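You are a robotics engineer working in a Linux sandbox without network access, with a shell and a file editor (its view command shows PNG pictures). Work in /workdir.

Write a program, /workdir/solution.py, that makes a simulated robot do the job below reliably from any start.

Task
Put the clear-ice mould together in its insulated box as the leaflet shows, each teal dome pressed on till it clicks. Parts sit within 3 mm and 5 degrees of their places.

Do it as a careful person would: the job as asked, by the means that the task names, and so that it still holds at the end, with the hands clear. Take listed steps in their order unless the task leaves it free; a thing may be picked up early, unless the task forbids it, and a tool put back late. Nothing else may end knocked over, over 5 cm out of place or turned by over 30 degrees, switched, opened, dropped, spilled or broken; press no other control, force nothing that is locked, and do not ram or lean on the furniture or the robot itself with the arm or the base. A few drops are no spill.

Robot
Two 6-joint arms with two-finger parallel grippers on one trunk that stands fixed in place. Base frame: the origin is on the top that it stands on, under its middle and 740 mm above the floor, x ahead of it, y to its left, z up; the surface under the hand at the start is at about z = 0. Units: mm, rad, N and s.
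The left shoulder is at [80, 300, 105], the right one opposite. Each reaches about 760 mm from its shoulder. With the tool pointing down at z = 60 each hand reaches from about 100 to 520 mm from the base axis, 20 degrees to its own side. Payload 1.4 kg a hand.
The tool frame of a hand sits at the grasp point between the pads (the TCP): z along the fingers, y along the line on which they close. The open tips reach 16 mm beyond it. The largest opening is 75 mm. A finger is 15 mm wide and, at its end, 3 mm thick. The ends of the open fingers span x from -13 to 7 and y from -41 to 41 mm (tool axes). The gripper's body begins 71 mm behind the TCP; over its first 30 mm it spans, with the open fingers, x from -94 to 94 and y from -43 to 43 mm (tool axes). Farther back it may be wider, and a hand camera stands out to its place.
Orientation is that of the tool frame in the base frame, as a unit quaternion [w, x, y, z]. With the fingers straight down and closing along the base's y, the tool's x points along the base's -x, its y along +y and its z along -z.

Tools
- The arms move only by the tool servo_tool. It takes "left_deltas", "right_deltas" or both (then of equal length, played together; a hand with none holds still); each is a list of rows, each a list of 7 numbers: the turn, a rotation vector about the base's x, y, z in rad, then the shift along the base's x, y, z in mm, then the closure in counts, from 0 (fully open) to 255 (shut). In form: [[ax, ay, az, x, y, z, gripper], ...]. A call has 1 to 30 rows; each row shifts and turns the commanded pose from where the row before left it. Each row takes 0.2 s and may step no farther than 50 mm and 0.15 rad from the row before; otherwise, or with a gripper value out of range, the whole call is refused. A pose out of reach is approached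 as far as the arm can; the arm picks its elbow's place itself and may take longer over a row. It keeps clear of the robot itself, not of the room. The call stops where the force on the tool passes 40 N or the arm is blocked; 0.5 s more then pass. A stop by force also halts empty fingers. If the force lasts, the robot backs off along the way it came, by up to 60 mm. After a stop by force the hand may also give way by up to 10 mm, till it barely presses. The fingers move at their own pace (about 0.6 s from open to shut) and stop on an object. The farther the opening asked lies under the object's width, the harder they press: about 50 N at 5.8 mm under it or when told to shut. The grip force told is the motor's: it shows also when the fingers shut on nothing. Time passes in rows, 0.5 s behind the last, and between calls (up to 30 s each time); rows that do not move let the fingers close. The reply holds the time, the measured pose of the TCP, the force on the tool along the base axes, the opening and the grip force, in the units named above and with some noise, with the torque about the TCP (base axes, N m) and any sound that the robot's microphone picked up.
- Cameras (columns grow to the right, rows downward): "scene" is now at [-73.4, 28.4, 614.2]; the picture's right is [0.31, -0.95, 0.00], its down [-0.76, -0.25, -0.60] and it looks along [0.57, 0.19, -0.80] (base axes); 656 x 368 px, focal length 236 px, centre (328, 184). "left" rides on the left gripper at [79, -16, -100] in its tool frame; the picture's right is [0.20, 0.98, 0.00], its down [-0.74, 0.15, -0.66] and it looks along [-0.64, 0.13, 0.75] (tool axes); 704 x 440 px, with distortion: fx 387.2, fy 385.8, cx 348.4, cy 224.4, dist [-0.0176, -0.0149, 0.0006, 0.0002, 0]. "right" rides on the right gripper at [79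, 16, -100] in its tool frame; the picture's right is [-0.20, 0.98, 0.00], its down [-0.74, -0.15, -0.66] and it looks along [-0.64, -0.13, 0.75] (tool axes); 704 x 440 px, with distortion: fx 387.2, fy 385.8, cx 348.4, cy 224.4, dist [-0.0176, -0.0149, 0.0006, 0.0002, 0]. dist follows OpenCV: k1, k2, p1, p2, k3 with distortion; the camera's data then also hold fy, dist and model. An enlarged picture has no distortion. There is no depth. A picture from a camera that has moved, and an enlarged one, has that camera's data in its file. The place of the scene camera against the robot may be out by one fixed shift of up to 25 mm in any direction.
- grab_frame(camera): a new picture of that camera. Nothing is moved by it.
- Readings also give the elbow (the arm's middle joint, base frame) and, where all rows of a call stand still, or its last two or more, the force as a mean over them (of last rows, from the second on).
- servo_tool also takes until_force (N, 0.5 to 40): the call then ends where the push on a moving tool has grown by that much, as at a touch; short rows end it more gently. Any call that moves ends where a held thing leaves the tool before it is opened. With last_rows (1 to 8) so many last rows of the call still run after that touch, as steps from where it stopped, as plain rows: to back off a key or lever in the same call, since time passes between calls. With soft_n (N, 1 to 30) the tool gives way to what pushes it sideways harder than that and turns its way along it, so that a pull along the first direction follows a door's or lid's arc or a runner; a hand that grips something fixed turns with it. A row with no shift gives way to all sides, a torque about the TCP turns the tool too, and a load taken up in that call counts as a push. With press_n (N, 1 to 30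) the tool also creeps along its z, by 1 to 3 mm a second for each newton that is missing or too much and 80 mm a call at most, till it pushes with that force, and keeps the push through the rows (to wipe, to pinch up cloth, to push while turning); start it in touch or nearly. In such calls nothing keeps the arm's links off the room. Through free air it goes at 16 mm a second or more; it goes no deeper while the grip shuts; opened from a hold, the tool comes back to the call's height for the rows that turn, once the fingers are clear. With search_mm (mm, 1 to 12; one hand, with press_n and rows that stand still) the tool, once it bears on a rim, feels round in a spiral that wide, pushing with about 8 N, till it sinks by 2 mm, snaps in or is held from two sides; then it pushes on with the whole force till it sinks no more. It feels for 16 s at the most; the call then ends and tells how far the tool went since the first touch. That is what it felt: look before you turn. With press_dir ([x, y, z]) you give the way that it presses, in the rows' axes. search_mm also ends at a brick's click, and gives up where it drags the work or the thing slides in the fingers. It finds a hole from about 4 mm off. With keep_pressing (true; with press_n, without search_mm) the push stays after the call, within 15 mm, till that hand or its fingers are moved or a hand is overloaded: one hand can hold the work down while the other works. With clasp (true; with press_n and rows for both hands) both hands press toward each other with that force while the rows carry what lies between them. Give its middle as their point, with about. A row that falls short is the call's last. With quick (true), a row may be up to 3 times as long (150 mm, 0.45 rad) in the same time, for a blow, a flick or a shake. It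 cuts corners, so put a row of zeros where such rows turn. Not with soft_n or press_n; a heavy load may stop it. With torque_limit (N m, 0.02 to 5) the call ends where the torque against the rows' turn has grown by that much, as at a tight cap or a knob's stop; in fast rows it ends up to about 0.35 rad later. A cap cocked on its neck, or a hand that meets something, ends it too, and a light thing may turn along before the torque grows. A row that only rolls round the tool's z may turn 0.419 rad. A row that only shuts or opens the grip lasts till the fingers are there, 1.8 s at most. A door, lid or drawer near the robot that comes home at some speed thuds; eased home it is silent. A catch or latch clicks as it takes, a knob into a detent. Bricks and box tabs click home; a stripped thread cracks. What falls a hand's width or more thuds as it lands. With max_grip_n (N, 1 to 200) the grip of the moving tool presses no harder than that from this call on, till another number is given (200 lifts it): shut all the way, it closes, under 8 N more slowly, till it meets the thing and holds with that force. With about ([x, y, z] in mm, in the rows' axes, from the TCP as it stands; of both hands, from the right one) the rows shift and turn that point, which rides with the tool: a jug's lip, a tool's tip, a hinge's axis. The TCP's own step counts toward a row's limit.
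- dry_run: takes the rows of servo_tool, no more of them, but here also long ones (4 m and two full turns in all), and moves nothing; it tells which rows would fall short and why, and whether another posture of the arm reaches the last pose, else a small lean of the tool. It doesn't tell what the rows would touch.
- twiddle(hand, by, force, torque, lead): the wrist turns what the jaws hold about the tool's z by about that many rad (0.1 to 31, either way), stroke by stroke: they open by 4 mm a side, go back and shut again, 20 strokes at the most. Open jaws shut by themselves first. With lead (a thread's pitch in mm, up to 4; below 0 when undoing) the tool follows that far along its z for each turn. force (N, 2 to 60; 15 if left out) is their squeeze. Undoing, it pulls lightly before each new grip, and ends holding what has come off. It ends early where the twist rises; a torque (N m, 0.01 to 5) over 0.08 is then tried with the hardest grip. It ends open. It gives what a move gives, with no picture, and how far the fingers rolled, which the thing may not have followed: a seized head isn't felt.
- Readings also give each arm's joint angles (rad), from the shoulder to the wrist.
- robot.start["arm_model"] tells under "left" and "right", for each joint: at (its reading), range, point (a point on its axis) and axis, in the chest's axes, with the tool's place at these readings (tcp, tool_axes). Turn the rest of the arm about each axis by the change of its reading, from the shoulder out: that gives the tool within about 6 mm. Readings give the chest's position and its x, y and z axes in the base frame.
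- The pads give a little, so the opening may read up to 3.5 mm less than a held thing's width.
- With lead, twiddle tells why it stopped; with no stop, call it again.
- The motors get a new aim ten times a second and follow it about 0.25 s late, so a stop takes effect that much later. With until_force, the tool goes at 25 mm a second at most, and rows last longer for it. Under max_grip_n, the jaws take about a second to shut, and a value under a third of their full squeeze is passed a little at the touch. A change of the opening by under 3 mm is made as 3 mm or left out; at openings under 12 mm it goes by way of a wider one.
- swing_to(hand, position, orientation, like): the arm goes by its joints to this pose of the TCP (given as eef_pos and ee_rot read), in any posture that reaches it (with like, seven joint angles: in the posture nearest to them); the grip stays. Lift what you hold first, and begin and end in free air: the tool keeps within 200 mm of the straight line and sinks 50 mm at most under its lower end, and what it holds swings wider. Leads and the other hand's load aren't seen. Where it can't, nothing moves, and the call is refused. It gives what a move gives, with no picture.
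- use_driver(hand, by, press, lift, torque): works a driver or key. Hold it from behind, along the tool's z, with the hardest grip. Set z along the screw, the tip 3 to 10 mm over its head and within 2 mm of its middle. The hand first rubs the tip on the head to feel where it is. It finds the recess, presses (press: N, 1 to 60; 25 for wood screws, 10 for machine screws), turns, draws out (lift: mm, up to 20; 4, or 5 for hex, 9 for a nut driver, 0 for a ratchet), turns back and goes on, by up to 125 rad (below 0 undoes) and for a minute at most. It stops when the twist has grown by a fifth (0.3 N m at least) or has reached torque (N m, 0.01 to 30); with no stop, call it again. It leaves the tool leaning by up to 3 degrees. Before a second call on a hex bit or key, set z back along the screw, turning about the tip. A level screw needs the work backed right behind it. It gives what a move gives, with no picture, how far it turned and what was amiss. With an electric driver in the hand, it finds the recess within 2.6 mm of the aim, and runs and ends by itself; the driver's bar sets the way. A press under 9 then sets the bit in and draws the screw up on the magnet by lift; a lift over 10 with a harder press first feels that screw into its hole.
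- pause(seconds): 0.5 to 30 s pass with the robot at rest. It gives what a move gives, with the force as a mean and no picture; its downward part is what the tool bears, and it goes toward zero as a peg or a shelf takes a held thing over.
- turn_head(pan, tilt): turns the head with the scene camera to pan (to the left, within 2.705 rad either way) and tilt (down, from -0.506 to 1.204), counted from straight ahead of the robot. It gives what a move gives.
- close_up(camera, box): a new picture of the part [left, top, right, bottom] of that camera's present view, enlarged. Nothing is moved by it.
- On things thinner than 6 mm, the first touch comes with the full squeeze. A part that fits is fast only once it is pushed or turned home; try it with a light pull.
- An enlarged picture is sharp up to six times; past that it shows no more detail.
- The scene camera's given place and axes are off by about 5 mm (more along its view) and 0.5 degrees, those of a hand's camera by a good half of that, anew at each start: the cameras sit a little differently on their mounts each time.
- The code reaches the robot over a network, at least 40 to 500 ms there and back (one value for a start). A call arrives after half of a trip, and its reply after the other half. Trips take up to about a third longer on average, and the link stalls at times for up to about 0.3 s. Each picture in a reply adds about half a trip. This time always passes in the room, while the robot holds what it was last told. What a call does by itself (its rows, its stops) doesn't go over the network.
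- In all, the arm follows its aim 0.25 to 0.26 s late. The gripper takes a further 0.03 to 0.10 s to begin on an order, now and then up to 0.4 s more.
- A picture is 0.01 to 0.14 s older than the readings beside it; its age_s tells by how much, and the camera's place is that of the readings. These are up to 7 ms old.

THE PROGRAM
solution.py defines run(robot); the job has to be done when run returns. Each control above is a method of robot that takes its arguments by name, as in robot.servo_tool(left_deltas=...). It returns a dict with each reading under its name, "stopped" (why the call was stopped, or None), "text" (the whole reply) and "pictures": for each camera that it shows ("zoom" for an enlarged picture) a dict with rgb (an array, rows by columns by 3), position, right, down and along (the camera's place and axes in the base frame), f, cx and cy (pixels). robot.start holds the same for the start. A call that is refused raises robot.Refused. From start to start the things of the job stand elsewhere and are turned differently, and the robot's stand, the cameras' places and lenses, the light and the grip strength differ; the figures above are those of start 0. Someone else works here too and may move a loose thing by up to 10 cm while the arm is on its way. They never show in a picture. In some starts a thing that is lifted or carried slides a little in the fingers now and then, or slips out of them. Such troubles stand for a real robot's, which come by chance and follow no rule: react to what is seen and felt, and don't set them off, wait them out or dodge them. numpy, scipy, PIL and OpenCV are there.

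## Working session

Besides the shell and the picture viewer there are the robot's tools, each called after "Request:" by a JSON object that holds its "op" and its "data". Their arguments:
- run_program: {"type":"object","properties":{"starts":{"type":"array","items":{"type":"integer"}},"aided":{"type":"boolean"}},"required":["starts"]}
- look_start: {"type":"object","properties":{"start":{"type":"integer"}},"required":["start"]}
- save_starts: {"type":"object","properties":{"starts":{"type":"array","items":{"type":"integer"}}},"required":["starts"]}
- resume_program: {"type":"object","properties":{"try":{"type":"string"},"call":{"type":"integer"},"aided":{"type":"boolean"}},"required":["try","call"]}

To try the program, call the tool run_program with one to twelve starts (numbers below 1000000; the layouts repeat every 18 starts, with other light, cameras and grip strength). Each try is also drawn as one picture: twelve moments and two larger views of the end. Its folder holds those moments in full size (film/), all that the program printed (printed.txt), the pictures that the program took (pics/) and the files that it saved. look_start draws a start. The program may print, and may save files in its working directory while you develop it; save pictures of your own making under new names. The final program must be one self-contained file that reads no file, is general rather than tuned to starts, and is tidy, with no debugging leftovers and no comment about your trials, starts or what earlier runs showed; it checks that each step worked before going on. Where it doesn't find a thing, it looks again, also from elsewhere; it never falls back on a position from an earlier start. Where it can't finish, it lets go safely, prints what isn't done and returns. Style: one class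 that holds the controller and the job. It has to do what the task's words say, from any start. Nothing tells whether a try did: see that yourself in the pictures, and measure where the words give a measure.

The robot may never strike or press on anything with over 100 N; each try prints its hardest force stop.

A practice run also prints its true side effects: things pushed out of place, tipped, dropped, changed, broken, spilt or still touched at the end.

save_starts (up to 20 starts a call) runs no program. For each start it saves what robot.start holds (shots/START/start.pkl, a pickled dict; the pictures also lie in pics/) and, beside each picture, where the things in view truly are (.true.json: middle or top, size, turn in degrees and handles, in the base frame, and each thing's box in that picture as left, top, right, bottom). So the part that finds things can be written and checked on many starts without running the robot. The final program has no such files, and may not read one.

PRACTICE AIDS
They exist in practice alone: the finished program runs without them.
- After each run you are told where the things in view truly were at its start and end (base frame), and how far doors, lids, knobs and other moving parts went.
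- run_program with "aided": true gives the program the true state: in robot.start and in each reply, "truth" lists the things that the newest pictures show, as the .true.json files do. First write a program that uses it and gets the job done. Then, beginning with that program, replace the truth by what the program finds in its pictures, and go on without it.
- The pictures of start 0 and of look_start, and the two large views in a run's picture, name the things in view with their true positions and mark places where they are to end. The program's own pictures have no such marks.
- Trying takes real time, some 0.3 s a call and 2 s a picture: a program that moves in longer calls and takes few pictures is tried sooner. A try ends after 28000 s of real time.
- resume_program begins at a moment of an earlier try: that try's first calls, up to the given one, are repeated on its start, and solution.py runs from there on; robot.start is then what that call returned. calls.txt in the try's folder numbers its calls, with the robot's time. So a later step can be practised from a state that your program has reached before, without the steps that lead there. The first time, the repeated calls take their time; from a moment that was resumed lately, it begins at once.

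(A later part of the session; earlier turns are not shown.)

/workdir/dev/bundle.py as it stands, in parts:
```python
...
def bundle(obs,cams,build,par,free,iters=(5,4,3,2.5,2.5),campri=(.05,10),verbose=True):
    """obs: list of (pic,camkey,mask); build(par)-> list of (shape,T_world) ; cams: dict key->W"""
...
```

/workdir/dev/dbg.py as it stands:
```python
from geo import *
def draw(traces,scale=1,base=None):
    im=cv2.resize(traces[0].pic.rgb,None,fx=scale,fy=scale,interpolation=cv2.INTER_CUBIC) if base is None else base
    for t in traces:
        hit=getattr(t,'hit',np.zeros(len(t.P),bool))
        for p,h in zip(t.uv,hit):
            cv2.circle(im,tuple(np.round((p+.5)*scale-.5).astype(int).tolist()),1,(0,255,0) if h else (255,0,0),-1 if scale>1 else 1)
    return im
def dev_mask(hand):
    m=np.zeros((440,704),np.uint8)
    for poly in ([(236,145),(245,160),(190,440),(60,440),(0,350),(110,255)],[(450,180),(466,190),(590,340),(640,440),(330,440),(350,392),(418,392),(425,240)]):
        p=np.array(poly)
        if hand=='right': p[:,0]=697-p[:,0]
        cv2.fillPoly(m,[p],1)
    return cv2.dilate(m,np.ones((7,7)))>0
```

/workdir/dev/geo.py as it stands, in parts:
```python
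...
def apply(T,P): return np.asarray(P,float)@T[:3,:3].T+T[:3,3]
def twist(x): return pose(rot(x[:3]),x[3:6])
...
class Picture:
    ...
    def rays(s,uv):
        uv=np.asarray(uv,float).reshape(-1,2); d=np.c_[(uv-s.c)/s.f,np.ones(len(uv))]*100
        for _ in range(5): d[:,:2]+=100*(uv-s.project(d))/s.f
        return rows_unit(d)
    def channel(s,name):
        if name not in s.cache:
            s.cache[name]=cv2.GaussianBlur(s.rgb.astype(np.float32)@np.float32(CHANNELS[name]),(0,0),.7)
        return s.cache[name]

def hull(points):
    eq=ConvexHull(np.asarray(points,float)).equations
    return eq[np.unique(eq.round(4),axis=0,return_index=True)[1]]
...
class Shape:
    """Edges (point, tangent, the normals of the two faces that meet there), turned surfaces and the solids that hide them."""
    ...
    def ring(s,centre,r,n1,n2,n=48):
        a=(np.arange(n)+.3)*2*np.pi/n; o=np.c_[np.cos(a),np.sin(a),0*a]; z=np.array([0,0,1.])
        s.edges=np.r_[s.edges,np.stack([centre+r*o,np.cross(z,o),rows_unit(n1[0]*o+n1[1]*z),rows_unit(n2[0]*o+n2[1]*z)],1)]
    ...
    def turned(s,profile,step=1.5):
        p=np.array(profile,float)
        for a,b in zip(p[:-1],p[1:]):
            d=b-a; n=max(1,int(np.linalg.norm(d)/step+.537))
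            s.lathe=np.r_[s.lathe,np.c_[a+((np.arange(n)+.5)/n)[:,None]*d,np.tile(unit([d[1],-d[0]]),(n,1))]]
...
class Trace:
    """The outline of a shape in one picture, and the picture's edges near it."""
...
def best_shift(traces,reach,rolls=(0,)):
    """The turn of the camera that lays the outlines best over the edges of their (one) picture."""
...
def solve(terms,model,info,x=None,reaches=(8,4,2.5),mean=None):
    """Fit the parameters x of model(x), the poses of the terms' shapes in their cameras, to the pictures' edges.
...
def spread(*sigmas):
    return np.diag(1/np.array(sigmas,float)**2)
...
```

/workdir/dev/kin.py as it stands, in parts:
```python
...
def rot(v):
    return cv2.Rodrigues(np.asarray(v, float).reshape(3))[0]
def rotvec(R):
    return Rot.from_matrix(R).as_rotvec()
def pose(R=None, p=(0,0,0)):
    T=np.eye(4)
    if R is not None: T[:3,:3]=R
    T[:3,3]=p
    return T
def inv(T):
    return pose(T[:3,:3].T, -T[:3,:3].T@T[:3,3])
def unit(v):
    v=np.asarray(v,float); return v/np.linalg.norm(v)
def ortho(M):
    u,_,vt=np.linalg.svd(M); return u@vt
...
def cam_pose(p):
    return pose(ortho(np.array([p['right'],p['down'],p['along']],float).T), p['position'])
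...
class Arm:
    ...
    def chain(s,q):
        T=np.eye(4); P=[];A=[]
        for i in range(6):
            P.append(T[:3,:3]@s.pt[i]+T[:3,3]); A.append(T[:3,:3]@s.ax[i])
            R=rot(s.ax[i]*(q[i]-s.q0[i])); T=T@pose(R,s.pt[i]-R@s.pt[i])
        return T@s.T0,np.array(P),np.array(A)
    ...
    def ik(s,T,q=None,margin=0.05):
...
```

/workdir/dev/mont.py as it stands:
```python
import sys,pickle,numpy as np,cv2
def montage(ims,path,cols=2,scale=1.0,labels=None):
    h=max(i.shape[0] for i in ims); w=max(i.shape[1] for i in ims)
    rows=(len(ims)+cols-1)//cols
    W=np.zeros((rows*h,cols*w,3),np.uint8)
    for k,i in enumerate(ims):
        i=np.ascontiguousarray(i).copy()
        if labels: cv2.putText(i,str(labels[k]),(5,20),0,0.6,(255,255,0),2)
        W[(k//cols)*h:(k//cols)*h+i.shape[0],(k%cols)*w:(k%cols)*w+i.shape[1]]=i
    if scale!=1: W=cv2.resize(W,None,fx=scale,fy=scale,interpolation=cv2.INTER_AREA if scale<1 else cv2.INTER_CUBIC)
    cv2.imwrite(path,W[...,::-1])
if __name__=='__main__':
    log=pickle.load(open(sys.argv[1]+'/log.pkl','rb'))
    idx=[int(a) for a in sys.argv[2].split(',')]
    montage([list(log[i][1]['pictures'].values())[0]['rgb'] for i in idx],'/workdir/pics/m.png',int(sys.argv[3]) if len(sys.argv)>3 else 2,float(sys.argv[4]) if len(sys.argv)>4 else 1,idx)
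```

View /workdir/pics/m.png

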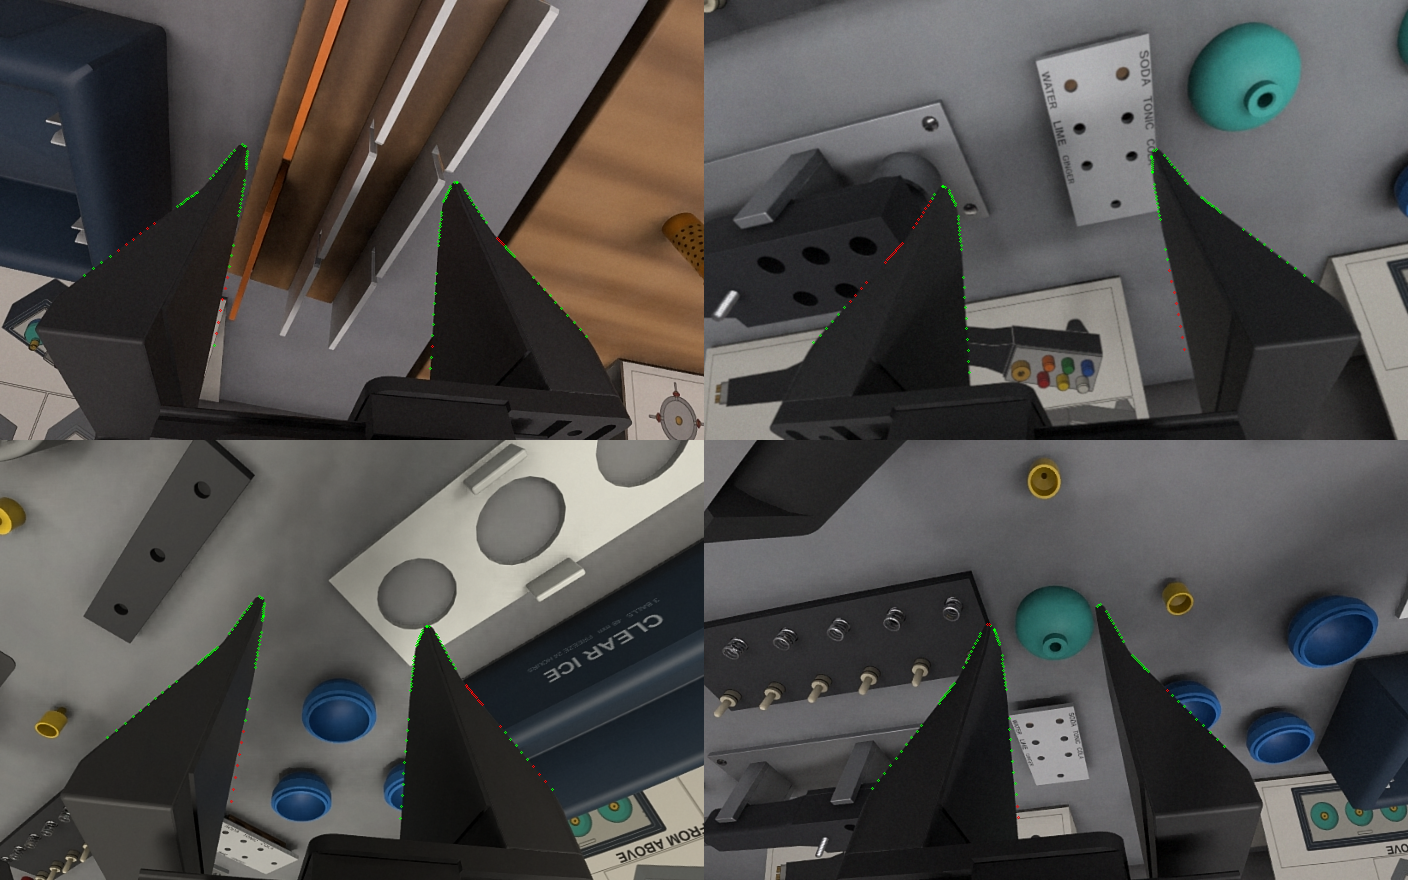

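```bash
cd /workdir/dev; cat >> shapes.py <<'E'
def cup_shape(foot=12,r1=20.5,r2=25,neck=26.6,z0=20,z1=28,R=30,lip=25.8,inner=24.2,h=32):
    s=Shape('blue'); c=lambda z:np.array([0,0,z])
    s.turned([(foot,0),(r1,z0/3),(r2,z0*2/3),(neck,z0)]); s.turned([(R,z0),(R,z1)])
    s.ring(c(z0),R,(1,0),(0,-1)); s.ring(c(z1),R,(0,1),(1,0)); s.ring(c(h),lip,(0,1),(1,0)); s.ring(c(h),inner,(0,1),(-1,0.2))
    s.solids=[drum(R-.2,z0,z1),drum(lip-.2,z1,h)]
    return s
def drum(r,lo,hi,r2=None):
    a=np.arange(20)*np.pi/10
    return hull(np.r_[np.c_[r*np.cos(a),r*np.sin(a),0*a+lo],np.c_[(r2 or r)*np.cos(a),(r2 or r)*np.sin(a),0*a+hi]])
def dome_shape(R=30,z0=6,a1=29,a2=26.5,a3=22.5,a4=16,z1=30,neck=8.6,h=36,bore=4.6):
    s=Shape('teal'); c=lambda z:np.array([0,0,z])
    s.turned([(R,0),(R,z0),(a1,11),(a2,16),(a3,21),(a4,26),(neck,z1)],1.5); s.turned([(neck,z1+.5),(neck,h)])
    s.ring(c(0),R,(1,0),(0,-1)); s.ring(c(h),neck,(0,1),(1,0),32); s.ring(c(h),bore,(0,1),(-1,0.3),20)
    s.solids=[drum(neck-.1,z1,h),drum(R-1.2,0,z0+4),drum(R-1.2,z0+4,21,a3-.8),drum(a3-.8,21,z1-.5,neck)]
    return s
def vent_shape(R=9,inner=7.5,z0=11,h=25,stem=3.5):
    s=Shape('yellow'); c=lambda z:np.array([0,0,z])
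    s.turned([(stem,1),(stem,z0)],1); s.turned([(R,z0),(R,h)],1)
    s.ring(c(z0),R,(1,0),(0,-1),32); s.ring(c(h),R,(0,1),(1,0),32); s.ring(c(h),inner,(0,1),(-1,0),32); s.ring(c(0),stem,(1,0),(0,-1),12)
    s.solids=[drum(R-.05,z0,h)]
    return s
E
cat > g5.py <<'E'
from shapes import *
from bundle import *
import pickle,inspect
from mont import montage
L=pickle.load(open('../runs/003_start9/log.pkl','rb')); L7=pickle.load(open('../runs/007_start9/log.pkl','rb'))
ims=[]
for fn,P,idx,free in((vent_shape,[238,-148,0],[L[9],L[11],L7[2]],'inner z0 stem'),(cup_shape,[288,-33,0],[L[13],L[15],L[17]],'foot r1 r2 neck z0 z1 lip inner'),(dome_shape,[250,-238,0],[L[19],L[21]],'a1 a2 a3 a4 z1 neck bore')):
    par={k:float(v.default) for k,v in inspect.signature(fn).parameters.items()}; cams={}; obs=[]
    for i,(t,r) in enumerate(idx):
        p=Picture(r['pictures']['zoom']); W=inv(p.told); sh=fn(**par); T=pose(None,P)
        if fn is cup_shape and i==0: print(apply(W,P))
        hsv=p.channel(sh.channel)>15; n,l,st,c=cv2.connectedComponentsWithStats(hsv.astype(np.uint8)); j=1+np.argmax(st[1:,4])
        a=unit(apply(W,np.add(P,[0,0,16]))); W=pose(rot(np.cross(a,p.rays(c[j])[0])))@W
        W=pose(best_shift([Trace(p,sh,W@T)],30))@W
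        x,H,tr=solve([(p,sh,())],lambda x:[W@T@twist(x)],spread(.03,.03,.001,10,10,10),reaches=(10,8,6,4))
        cams[i]=W@T@twist(x)@inv(T); obs.append((p,i,None))
    out=bundle(obs,cams,lambda p:[(fn(**p),pose(None,P))],par,free.split(),iters=(10,8,8,6,5,4,4,3,3,2.5),campri=(.02,5))
    ims+=[draw(o) for o in out]
montage(ims,'../pics/m.png',3,.75)
E
python3 g5.py
```

```text
Traceback (most recent call last):
  File "/workdir/dev/g5.py", line 12, in <module>
    hsv=p.channel(sh.channel)>15; n,l,st,c=cv2.connectedComponentsWithStats(hsv.astype(np.uint8)); j=1+np.argmax(st[1:,4])
                                                                                                       ~~~~~~~~~^^^^^^^^^^
ValueError: attempt to get argmax of an empty sequence
```

View /workdir/pics/m.png

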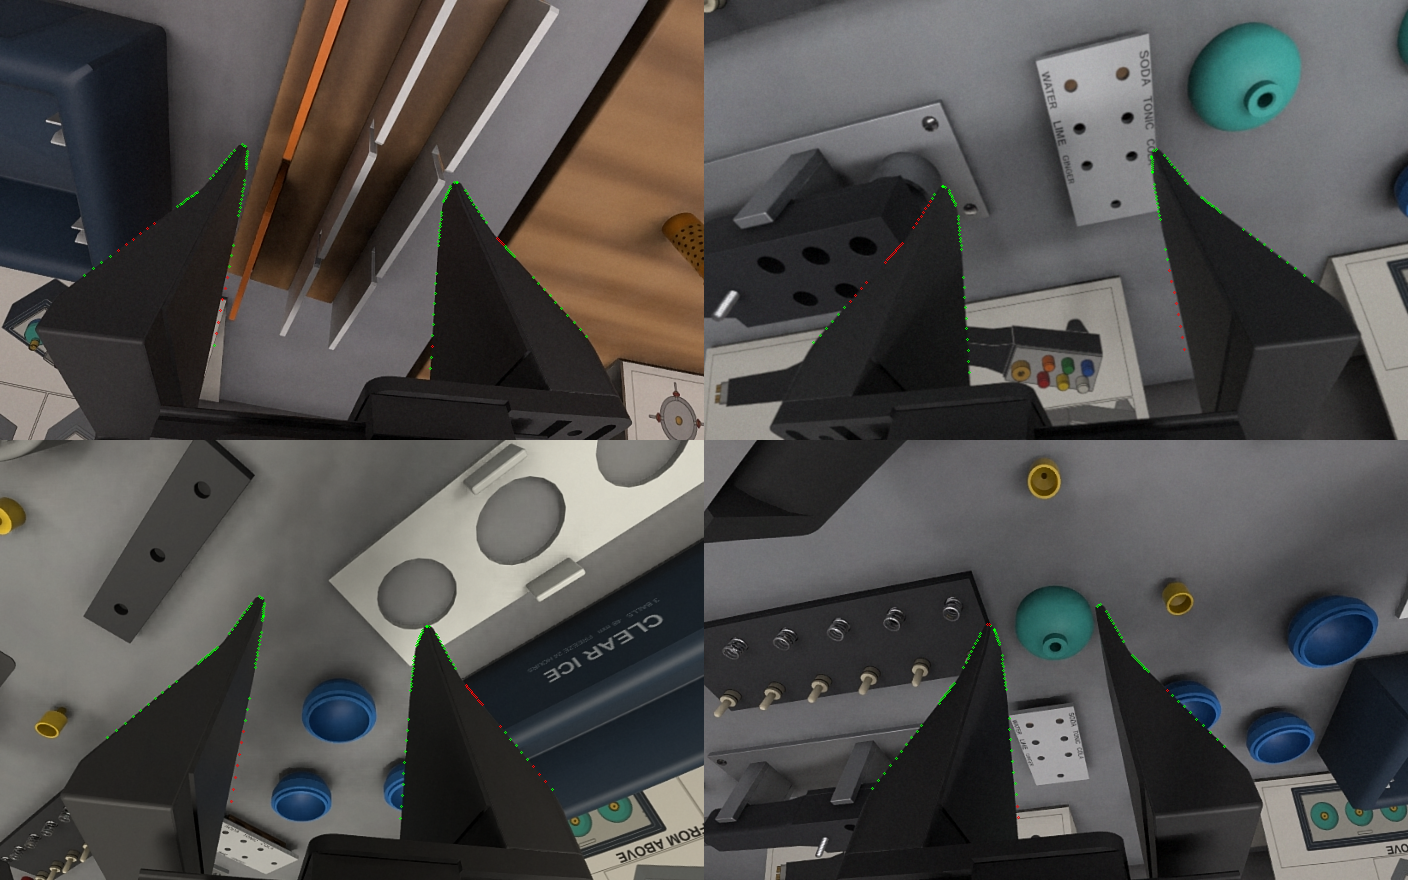

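```bash
cd /workdir/dev; rm ../pics/m.png; sed -i 's/\[L\[9\],L\[11\],L7\[2\]\]/[L[9],L[11]]/; s/\[L\[13\],L\[15\],L\[17\]\]/[L[13],L[15],L[17],L7[2]]/' g5.py; python3 g5.py
```

```text
inner=7.53(0.02) z0=10.89(0.11) stem=2.88(0.12) hit 0.9831460674157303
[ -0.34731428  -4.33475435 254.5273645 ]
foot=11.80(0.58) r1=21.45(0.43) r2=24.74(0.31) neck=26.66(2.00) z0=18.81(0.05) z1=27.95(0.03) lip=25.67(0.02) inner=24.09(0.02) hit 0.844311377245509
a1=29.79(0.14) a2=27.34(0.20) a3=23.79(0.25) a4=16.00(2.00) z1=30.00(2.00) neck=8.88(0.07) bore=4.96(0.05) hit 0.7672955974842768
```

View /workdir/pics/m.png

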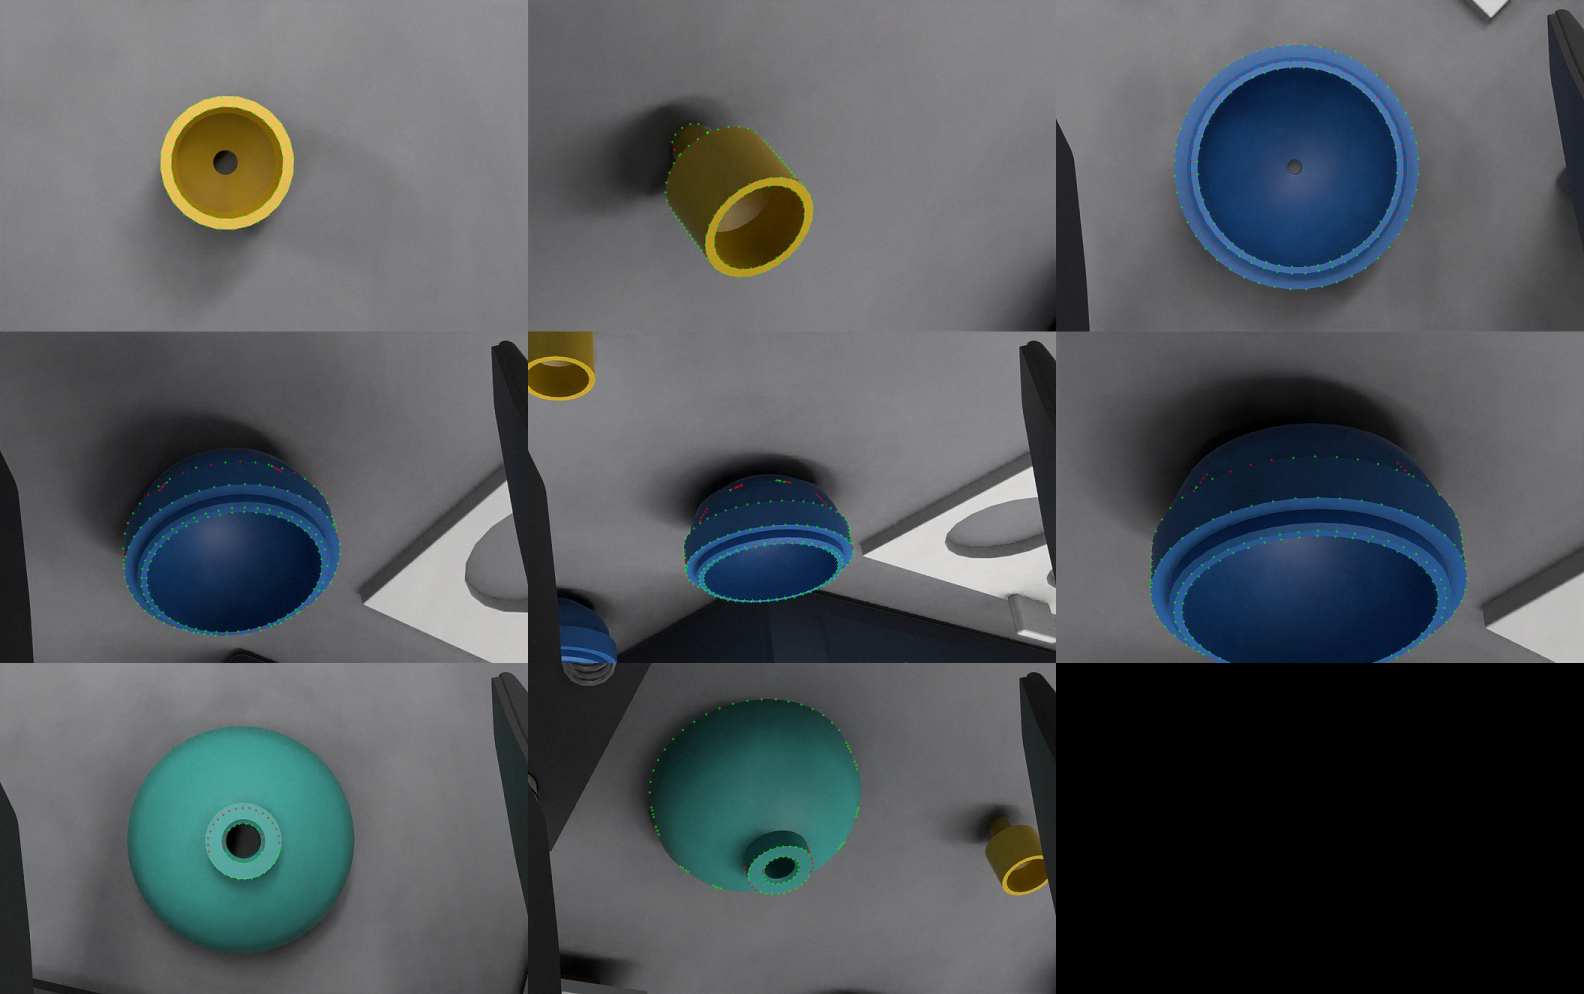

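```bash
cd /workdir/dev; cat > k2.py <<'E'
from geo import *
import pickle
np.set_printoptions(precision=2,suppress=True,linewidth=180)
L=pickle.load(open('../runs/006_start9/log.pkl','rb')); cams=pickle.load(open('g2.pkl','rb')); S=L[0][1]
def nominal(h):
    k=1 if h=='left' else -1
    return pose(ortho(np.array([[.2026*k,-.7384,-.6432],[.9793,.153*k,.1328*k],[0,-.6568,.7541]])),[78.7,-16.3*k,-100])
X={'left':[0,0,0,-1.42,1.09,-1.54],'right':[0,0,0,-2.11,1.7,-.64]}
for h in('left','right'):
    a=Arm(S,h); D=[]
    for i,W in cams.items():
        r=L[i][1]
        if h not in r['pictures'] or 28<i<52 or i==9: continue
        T=cam_pose(r['pictures'][h])@inv(nominal(h)); Tt=inv(W)@twist(np.array(X[h]))@inv(nominal(h))
        q=np.array(r['read'][h+'_joint angles'])[J]; F,P,A=a.chain(q)
        D.append((q,T,np.r_[200*rotvec(Tt[:3,:3]@T[:3,:3].T),Tt[:3,3]-T[:3,3]],P,A,F))
    def feats(names,q,T,P,A):
        p=T[:3,3]; Jm=np.vstack([200*A.T,np.cross(A,p-P).T]); out=[]
        if 'off' in names: out.append(Jm*.02)
        if 'sag' in names:
            com=[(P[1]+P[2])/2,(P[2]+P[3])/2,P[4],p-110*T[:3,2]]; m=[1.2,1,.5,.9]
            tau=np.array([sum(mm*np.cross(c-P[j],[0,0,-9.8])@A[j] for k,(c,mm) in enumerate(zip(com,m)) if k>=min(j-1,3))/1000 for j in range(1,5)])
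            out.append(Jm[:,1:5]*tau*np.array([.005,.005,.02,.02]))
        if 'base' in names:
            out.append(np.vstack([200*np.eye(3),np.cross(np.eye(3),p-P[0]).T])*.01); out.append(np.vstack([np.zeros((3,3)),np.eye(3)])*3)
        if 'tool' in names:
            R=T[:3,:3]; out.append(np.vstack([200*R,np.zeros((3,3))])*.02); out.append(np.vstack([np.zeros((3,3)),R])*3)
        if 'scale' in names: out.append(Jm*(q-a.q0)*.01)
        return np.hstack(out)
    for names in('off','off sag','off sag base','off sag tool','off sag base tool','off sag base tool scale'):
        Fm=[feats(names,q,T,P,A) for q,T,e,P,A,F in D]; Y=[d[2] for d in D]
        fit=lambda ks:np.linalg.solve(sum(Fm[k].T@Fm[k] for k in ks)/.25+np.eye(Fm[0].shape[1]),sum(Fm[k].T@Y[k] for k in ks)/.25)
        res=np.array([Y[k]-Fm[k]@fit([j for j in range(len(D)) if j!=k]) for k in range(len(D))])
        print(h,names,'LOO rms',res.std(0),fit(range(len(D))) if names in('off sag base tool',) else '')
    print('fk-vs-read',np.array([np.r_[200*rotvec(d[1][:3,:3]@d[5][:3,:3].T),d[1][:3,3]-d[5][:3,3]] for d in D])[:8])
E
python3 k2.py
```

```text
left off LOO rms [1.67 0.77 0.63 0.53 2.56 3.01] 
left off sag LOO rms [1.75 1.61 0.64 0.67 2.72 1.84] 
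left off sag base LOO rms [0.58 0.71 0.58 0.34 0.46 0.37] 
left off sag tool LOO rms [1.19 1.73 0.58 1.22 1.97 1.51] 
left off sag base tool LOO rms [0.33 0.53 0.36 0.3  0.49 0.27] [-0.37  0.5   0.88  1.11 -0.55  0.16  0.16  0.12  0.9   0.92 -0.12 -2.41  0.19  3.96 -0.17  0.91 -0.17  0.43 -0.18  0.34  0.01  0.5 ]
left off sag base tool scale LOO rms [0.37 0.55 0.38 0.3  0.49 0.31] 
fk-vs-read [[ 0.3   0.    0.16 -0.06 -0.15 -0.63]
 [ 0.02 -0.05  0.32  0.22 -0.15 -0.58]
 [ 0.14 -0.47  0.01 -0.13 -0.51 -0.03]
 [-0.11  0.02  0.17 -0.43 -0.18 -0.32]
 [ 0.07  0.17  0.18 -0.56 -0.62 -0.39]
 [-0.05 -0.19  0.37 -0.16 -0.35 -0.47]
 [ 0.1   0.07  0.04 -0.76 -0.27 -0.09]
 [-0.06 -0.17  0.53 -0.33 -0.34 -0.05]]
right off LOO rms [0.51 0.68 0.61 1.85 0.55 0.73] 
right off sag LOO rms [0.26 0.35 0.62 1.77 0.62 0.65] 
right off sag base LOO rms [0.39 0.37 0.61 1.47 0.49 0.38] 
right off sag tool LOO rms [0.53 0.39 0.61 1.43 0.78 0.57] 
right off sag base tool LOO rms [0.44 0.39 0.58 1.49 0.74 0.35] [-0.1  -0.21  0.54  0.18 -0.68 -0.34  0.17 -0.26  0.84 -0.39 -0.85 -1.01 -0.05  0.55 -0.65 -0.71 -0.17  0.08 -0.63  0.64  0.57 -0.61]
right off sag base tool scale LOO rms [0.37 0.4  0.5  1.25 0.69 0.44] 
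fk-vs-read [[-0.06 -0.18  0.04  0.88  0.1   0.36]
 [ 0.05 -0.26 -0.08  1.21  0.01  0.2 ]
 [-0.01 -0.07  0.4   0.42  0.22 -0.08]
 [ 0.29 -0.28  0.05  0.75  0.23  1.06]
 [ 0.11  0.15  0.18  0.43  0.4   0.37]
 [ 0.2  -0.09  0.16  0.49  0.17  0.29]
 [-0.03 -0.03 -0.03  0.91  0.02  0.13]
 [-0.01  0.04  0.13  0.7   0.14 -0.04]]
```

```bash
cd /workdir/dev
cat > k3.py <<'E'
from kin import *
import pickle,json
np.set_printoptions(precision=2,suppress=True,linewidth=180)
S=pickle.load(open('../shots/0/start.pkl','rb'))
DOWN=np.diag([-1.,1,-1])
for h in('left','right'):
    a=Arm(S,h); T,P,A=a.chain(np.array([0,0,np.pi/2,np.pi/2,np.pi/2,0])); print(P,A,T)
a=Arm(S,'left'); b=Arm(S,'right')
def ok(a,p,az,th):
    T=pose(rot([0,0,np.radians(az)])@rot([0,-np.radians(th),0])@DOWN,p)
    return a.ik(T,margin=.05)[1]<.1
for name,p,az in(('long far',(491,0,135),-90),('long far +25',(491,25,135),-90),('long far +60',(491,60,135),-90),('long far other',(491,0,135),90),('long far 150',(491,150,135),-90),('long far 150',(491,150,135),90),('short',(460,-39,135),0),('deck',(418,0,115),-90),('deck',(418,0,115),90),('holder 12',(372,640,120),10)):
    print(name,[t for t in range(-50,55,5) if ok(a,p,az,t)])
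for r in(450,500,550,600,650):
  for z in(40,130):
    print(r,z,[(t,[az for az in range(0,181,10) if ok(a,(60+r,300,z),az,t)][:1]) for t in range(-50,55,5) if any(ok(a,(60+r,300,z),az,t) for az in (0,110,120,130))][:12])
E
python3 k3.py
```

```text
[[ 60.   300.1   64.  ]
 [ 80.   300.09 104.9 ]
 [ 79.98 300.12 368.87]
 [325.06 300.05 428.88]
 [364.54 300.11 354.93]
 [325.06 300.1  319.67]] [[ 0.  0. -1.]
 [-0.  1.  0.]
 [-0.  1. -0.]
 [-0.  1. -0.]
 [ 1.  0. -0.]
 [ 0. -0.  1.]] [[ -1.    -0.    -0.   280.96]
 [ -0.     1.     0.   300.1 ]
 [  0.     0.    -1.   188.65]
 [  0.     0.     0.     1.  ]]
[[  60.   -299.9    64.  ]
 [  80.   -299.89  104.9 ]
 [  80.03 -299.86  369.  ]
 [ 325.01 -299.89  428.96]
 [ 364.47 -299.94  354.97]
 [ 325.   -299.94  319.64]] [[ 0.  0.  1.]
 [-0.  1.  0.]
 [-0.  1. -0.]
 [-0.  1. -0.]
 [-1. -0. -0.]
 [ 0. -0. -1.]] [[  -1.     -0.      0.    280.94]
 [  -0.      1.     -0.   -299.87]
 [  -0.     -0.     -1.    188.67]
 [   0.      0.      0.      1.  ]]
long far [40, 45, 50]
long far +25 [35, 40, 45, 50]
long far +60 [35, 40, 45, 50]
long far other []
long far 150 [30, 35, 40, 45, 50]
long far 150 [-50, -45, -40, -35, -30, -25, -20, -15]
short [30, 35, 40, 45, 50]
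deck [15, 20, 25, 30, 35, 40, 45, 50]
deck []
holder 12 [15, 20, 25, 30, 35, 40, 45, 50]
450 40 [(-50, [100]), (-45, [90]), (-40, [90]), (-35, [90]), (-30, [90]), (-25, [90]), (-20, [80]), (-15, [80]), (-10, [70]), (-5, [60]), (0, [0]), (5, [0])]
450 130 [(-50, [110]), (-45, [100]), (-40, [100]), (-35, [100]), (-30, [110]), (-25, [110]), (-20, [110]), (-15, [110]), (-10, [110]), (-5, [120]), (15, [0]), (20, [0])]
500 40 [(-50, [100]), (-45, [110]), (-40, [100]), (-35, [100]), (-30, [100]), (-25, [100]), (-20, [100]), (-15, [100]), (-10, [100]), (-5, [100]), (0, [100]), (10, [0])]
500 130 [(-50, [110]), (-45, [120]), (-40, [120]), (-35, [110]), (-30, [110]), (-25, [120]), (-20, [120]), (20, [0]), (25, [0]), (30, [0]), (35, [0]), (40, [0])]
550 40 [(-50, [110]), (-45, [110]), (-40, [110]), (-35, [110]), (-30, [110]), (-25, [120]), (-20, [120]), (-15, [120]), (25, [0]), (30, [0]), (35, [0]), (40, [0])]
550 130 [(-50, [120]), (-45, [120]), (-40, [120]), (-35, [120]), (30, [0]), (35, [0]), (40, [0]), (45, [0]), (50, [0])]
600 40 [(35, [0]), (40, [0]), (45, [0]), (50, [0])]
600 130 [(45, [0]), (50, [0])]
650 40 [(45, [0]), (50, [0])]
650 130 []
```

```bash
cd /workdir; ls; ls dev; wc -l dev/*.py
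```

```text
dev
pics
runs
shots
solution.py
start0
bundle.py
dbg.py
ex1.py
ex2.py
ex3.py
ex4.py
ex_base.py
f1.py
f2.py
f3.py
g1.py
g2.pkl
g2.py
g3.pkl
g3.py
g4.pkl
g4.py
g5.py
geo.py
k1.py
k2.py
k3.py
kin.py
mont.py
shapes.py
t1.py
   34 dev/bundle.py
   15 dev/dbg.py
   21 dev/ex1.py
   21 dev/ex2.py
   28 dev/ex3.py
   30 dev/ex4.py
   53 dev/ex_base.py
   17 dev/f1.py
    9 dev/f2.py
   43 dev/f3.py
   14 dev/g1.py
   20 dev/g2.py
   19 dev/g3.py
    7 dev/g4.py
   19 dev/g5.py
  183 dev/geo.py
   11 dev/k1.py
   35 dev/k2.py
   16 dev/k3.py
   55 dev/kin.py
   15 dev/mont.py
   50 dev/shapes.py
   28 dev/t1.py
  743 total
```

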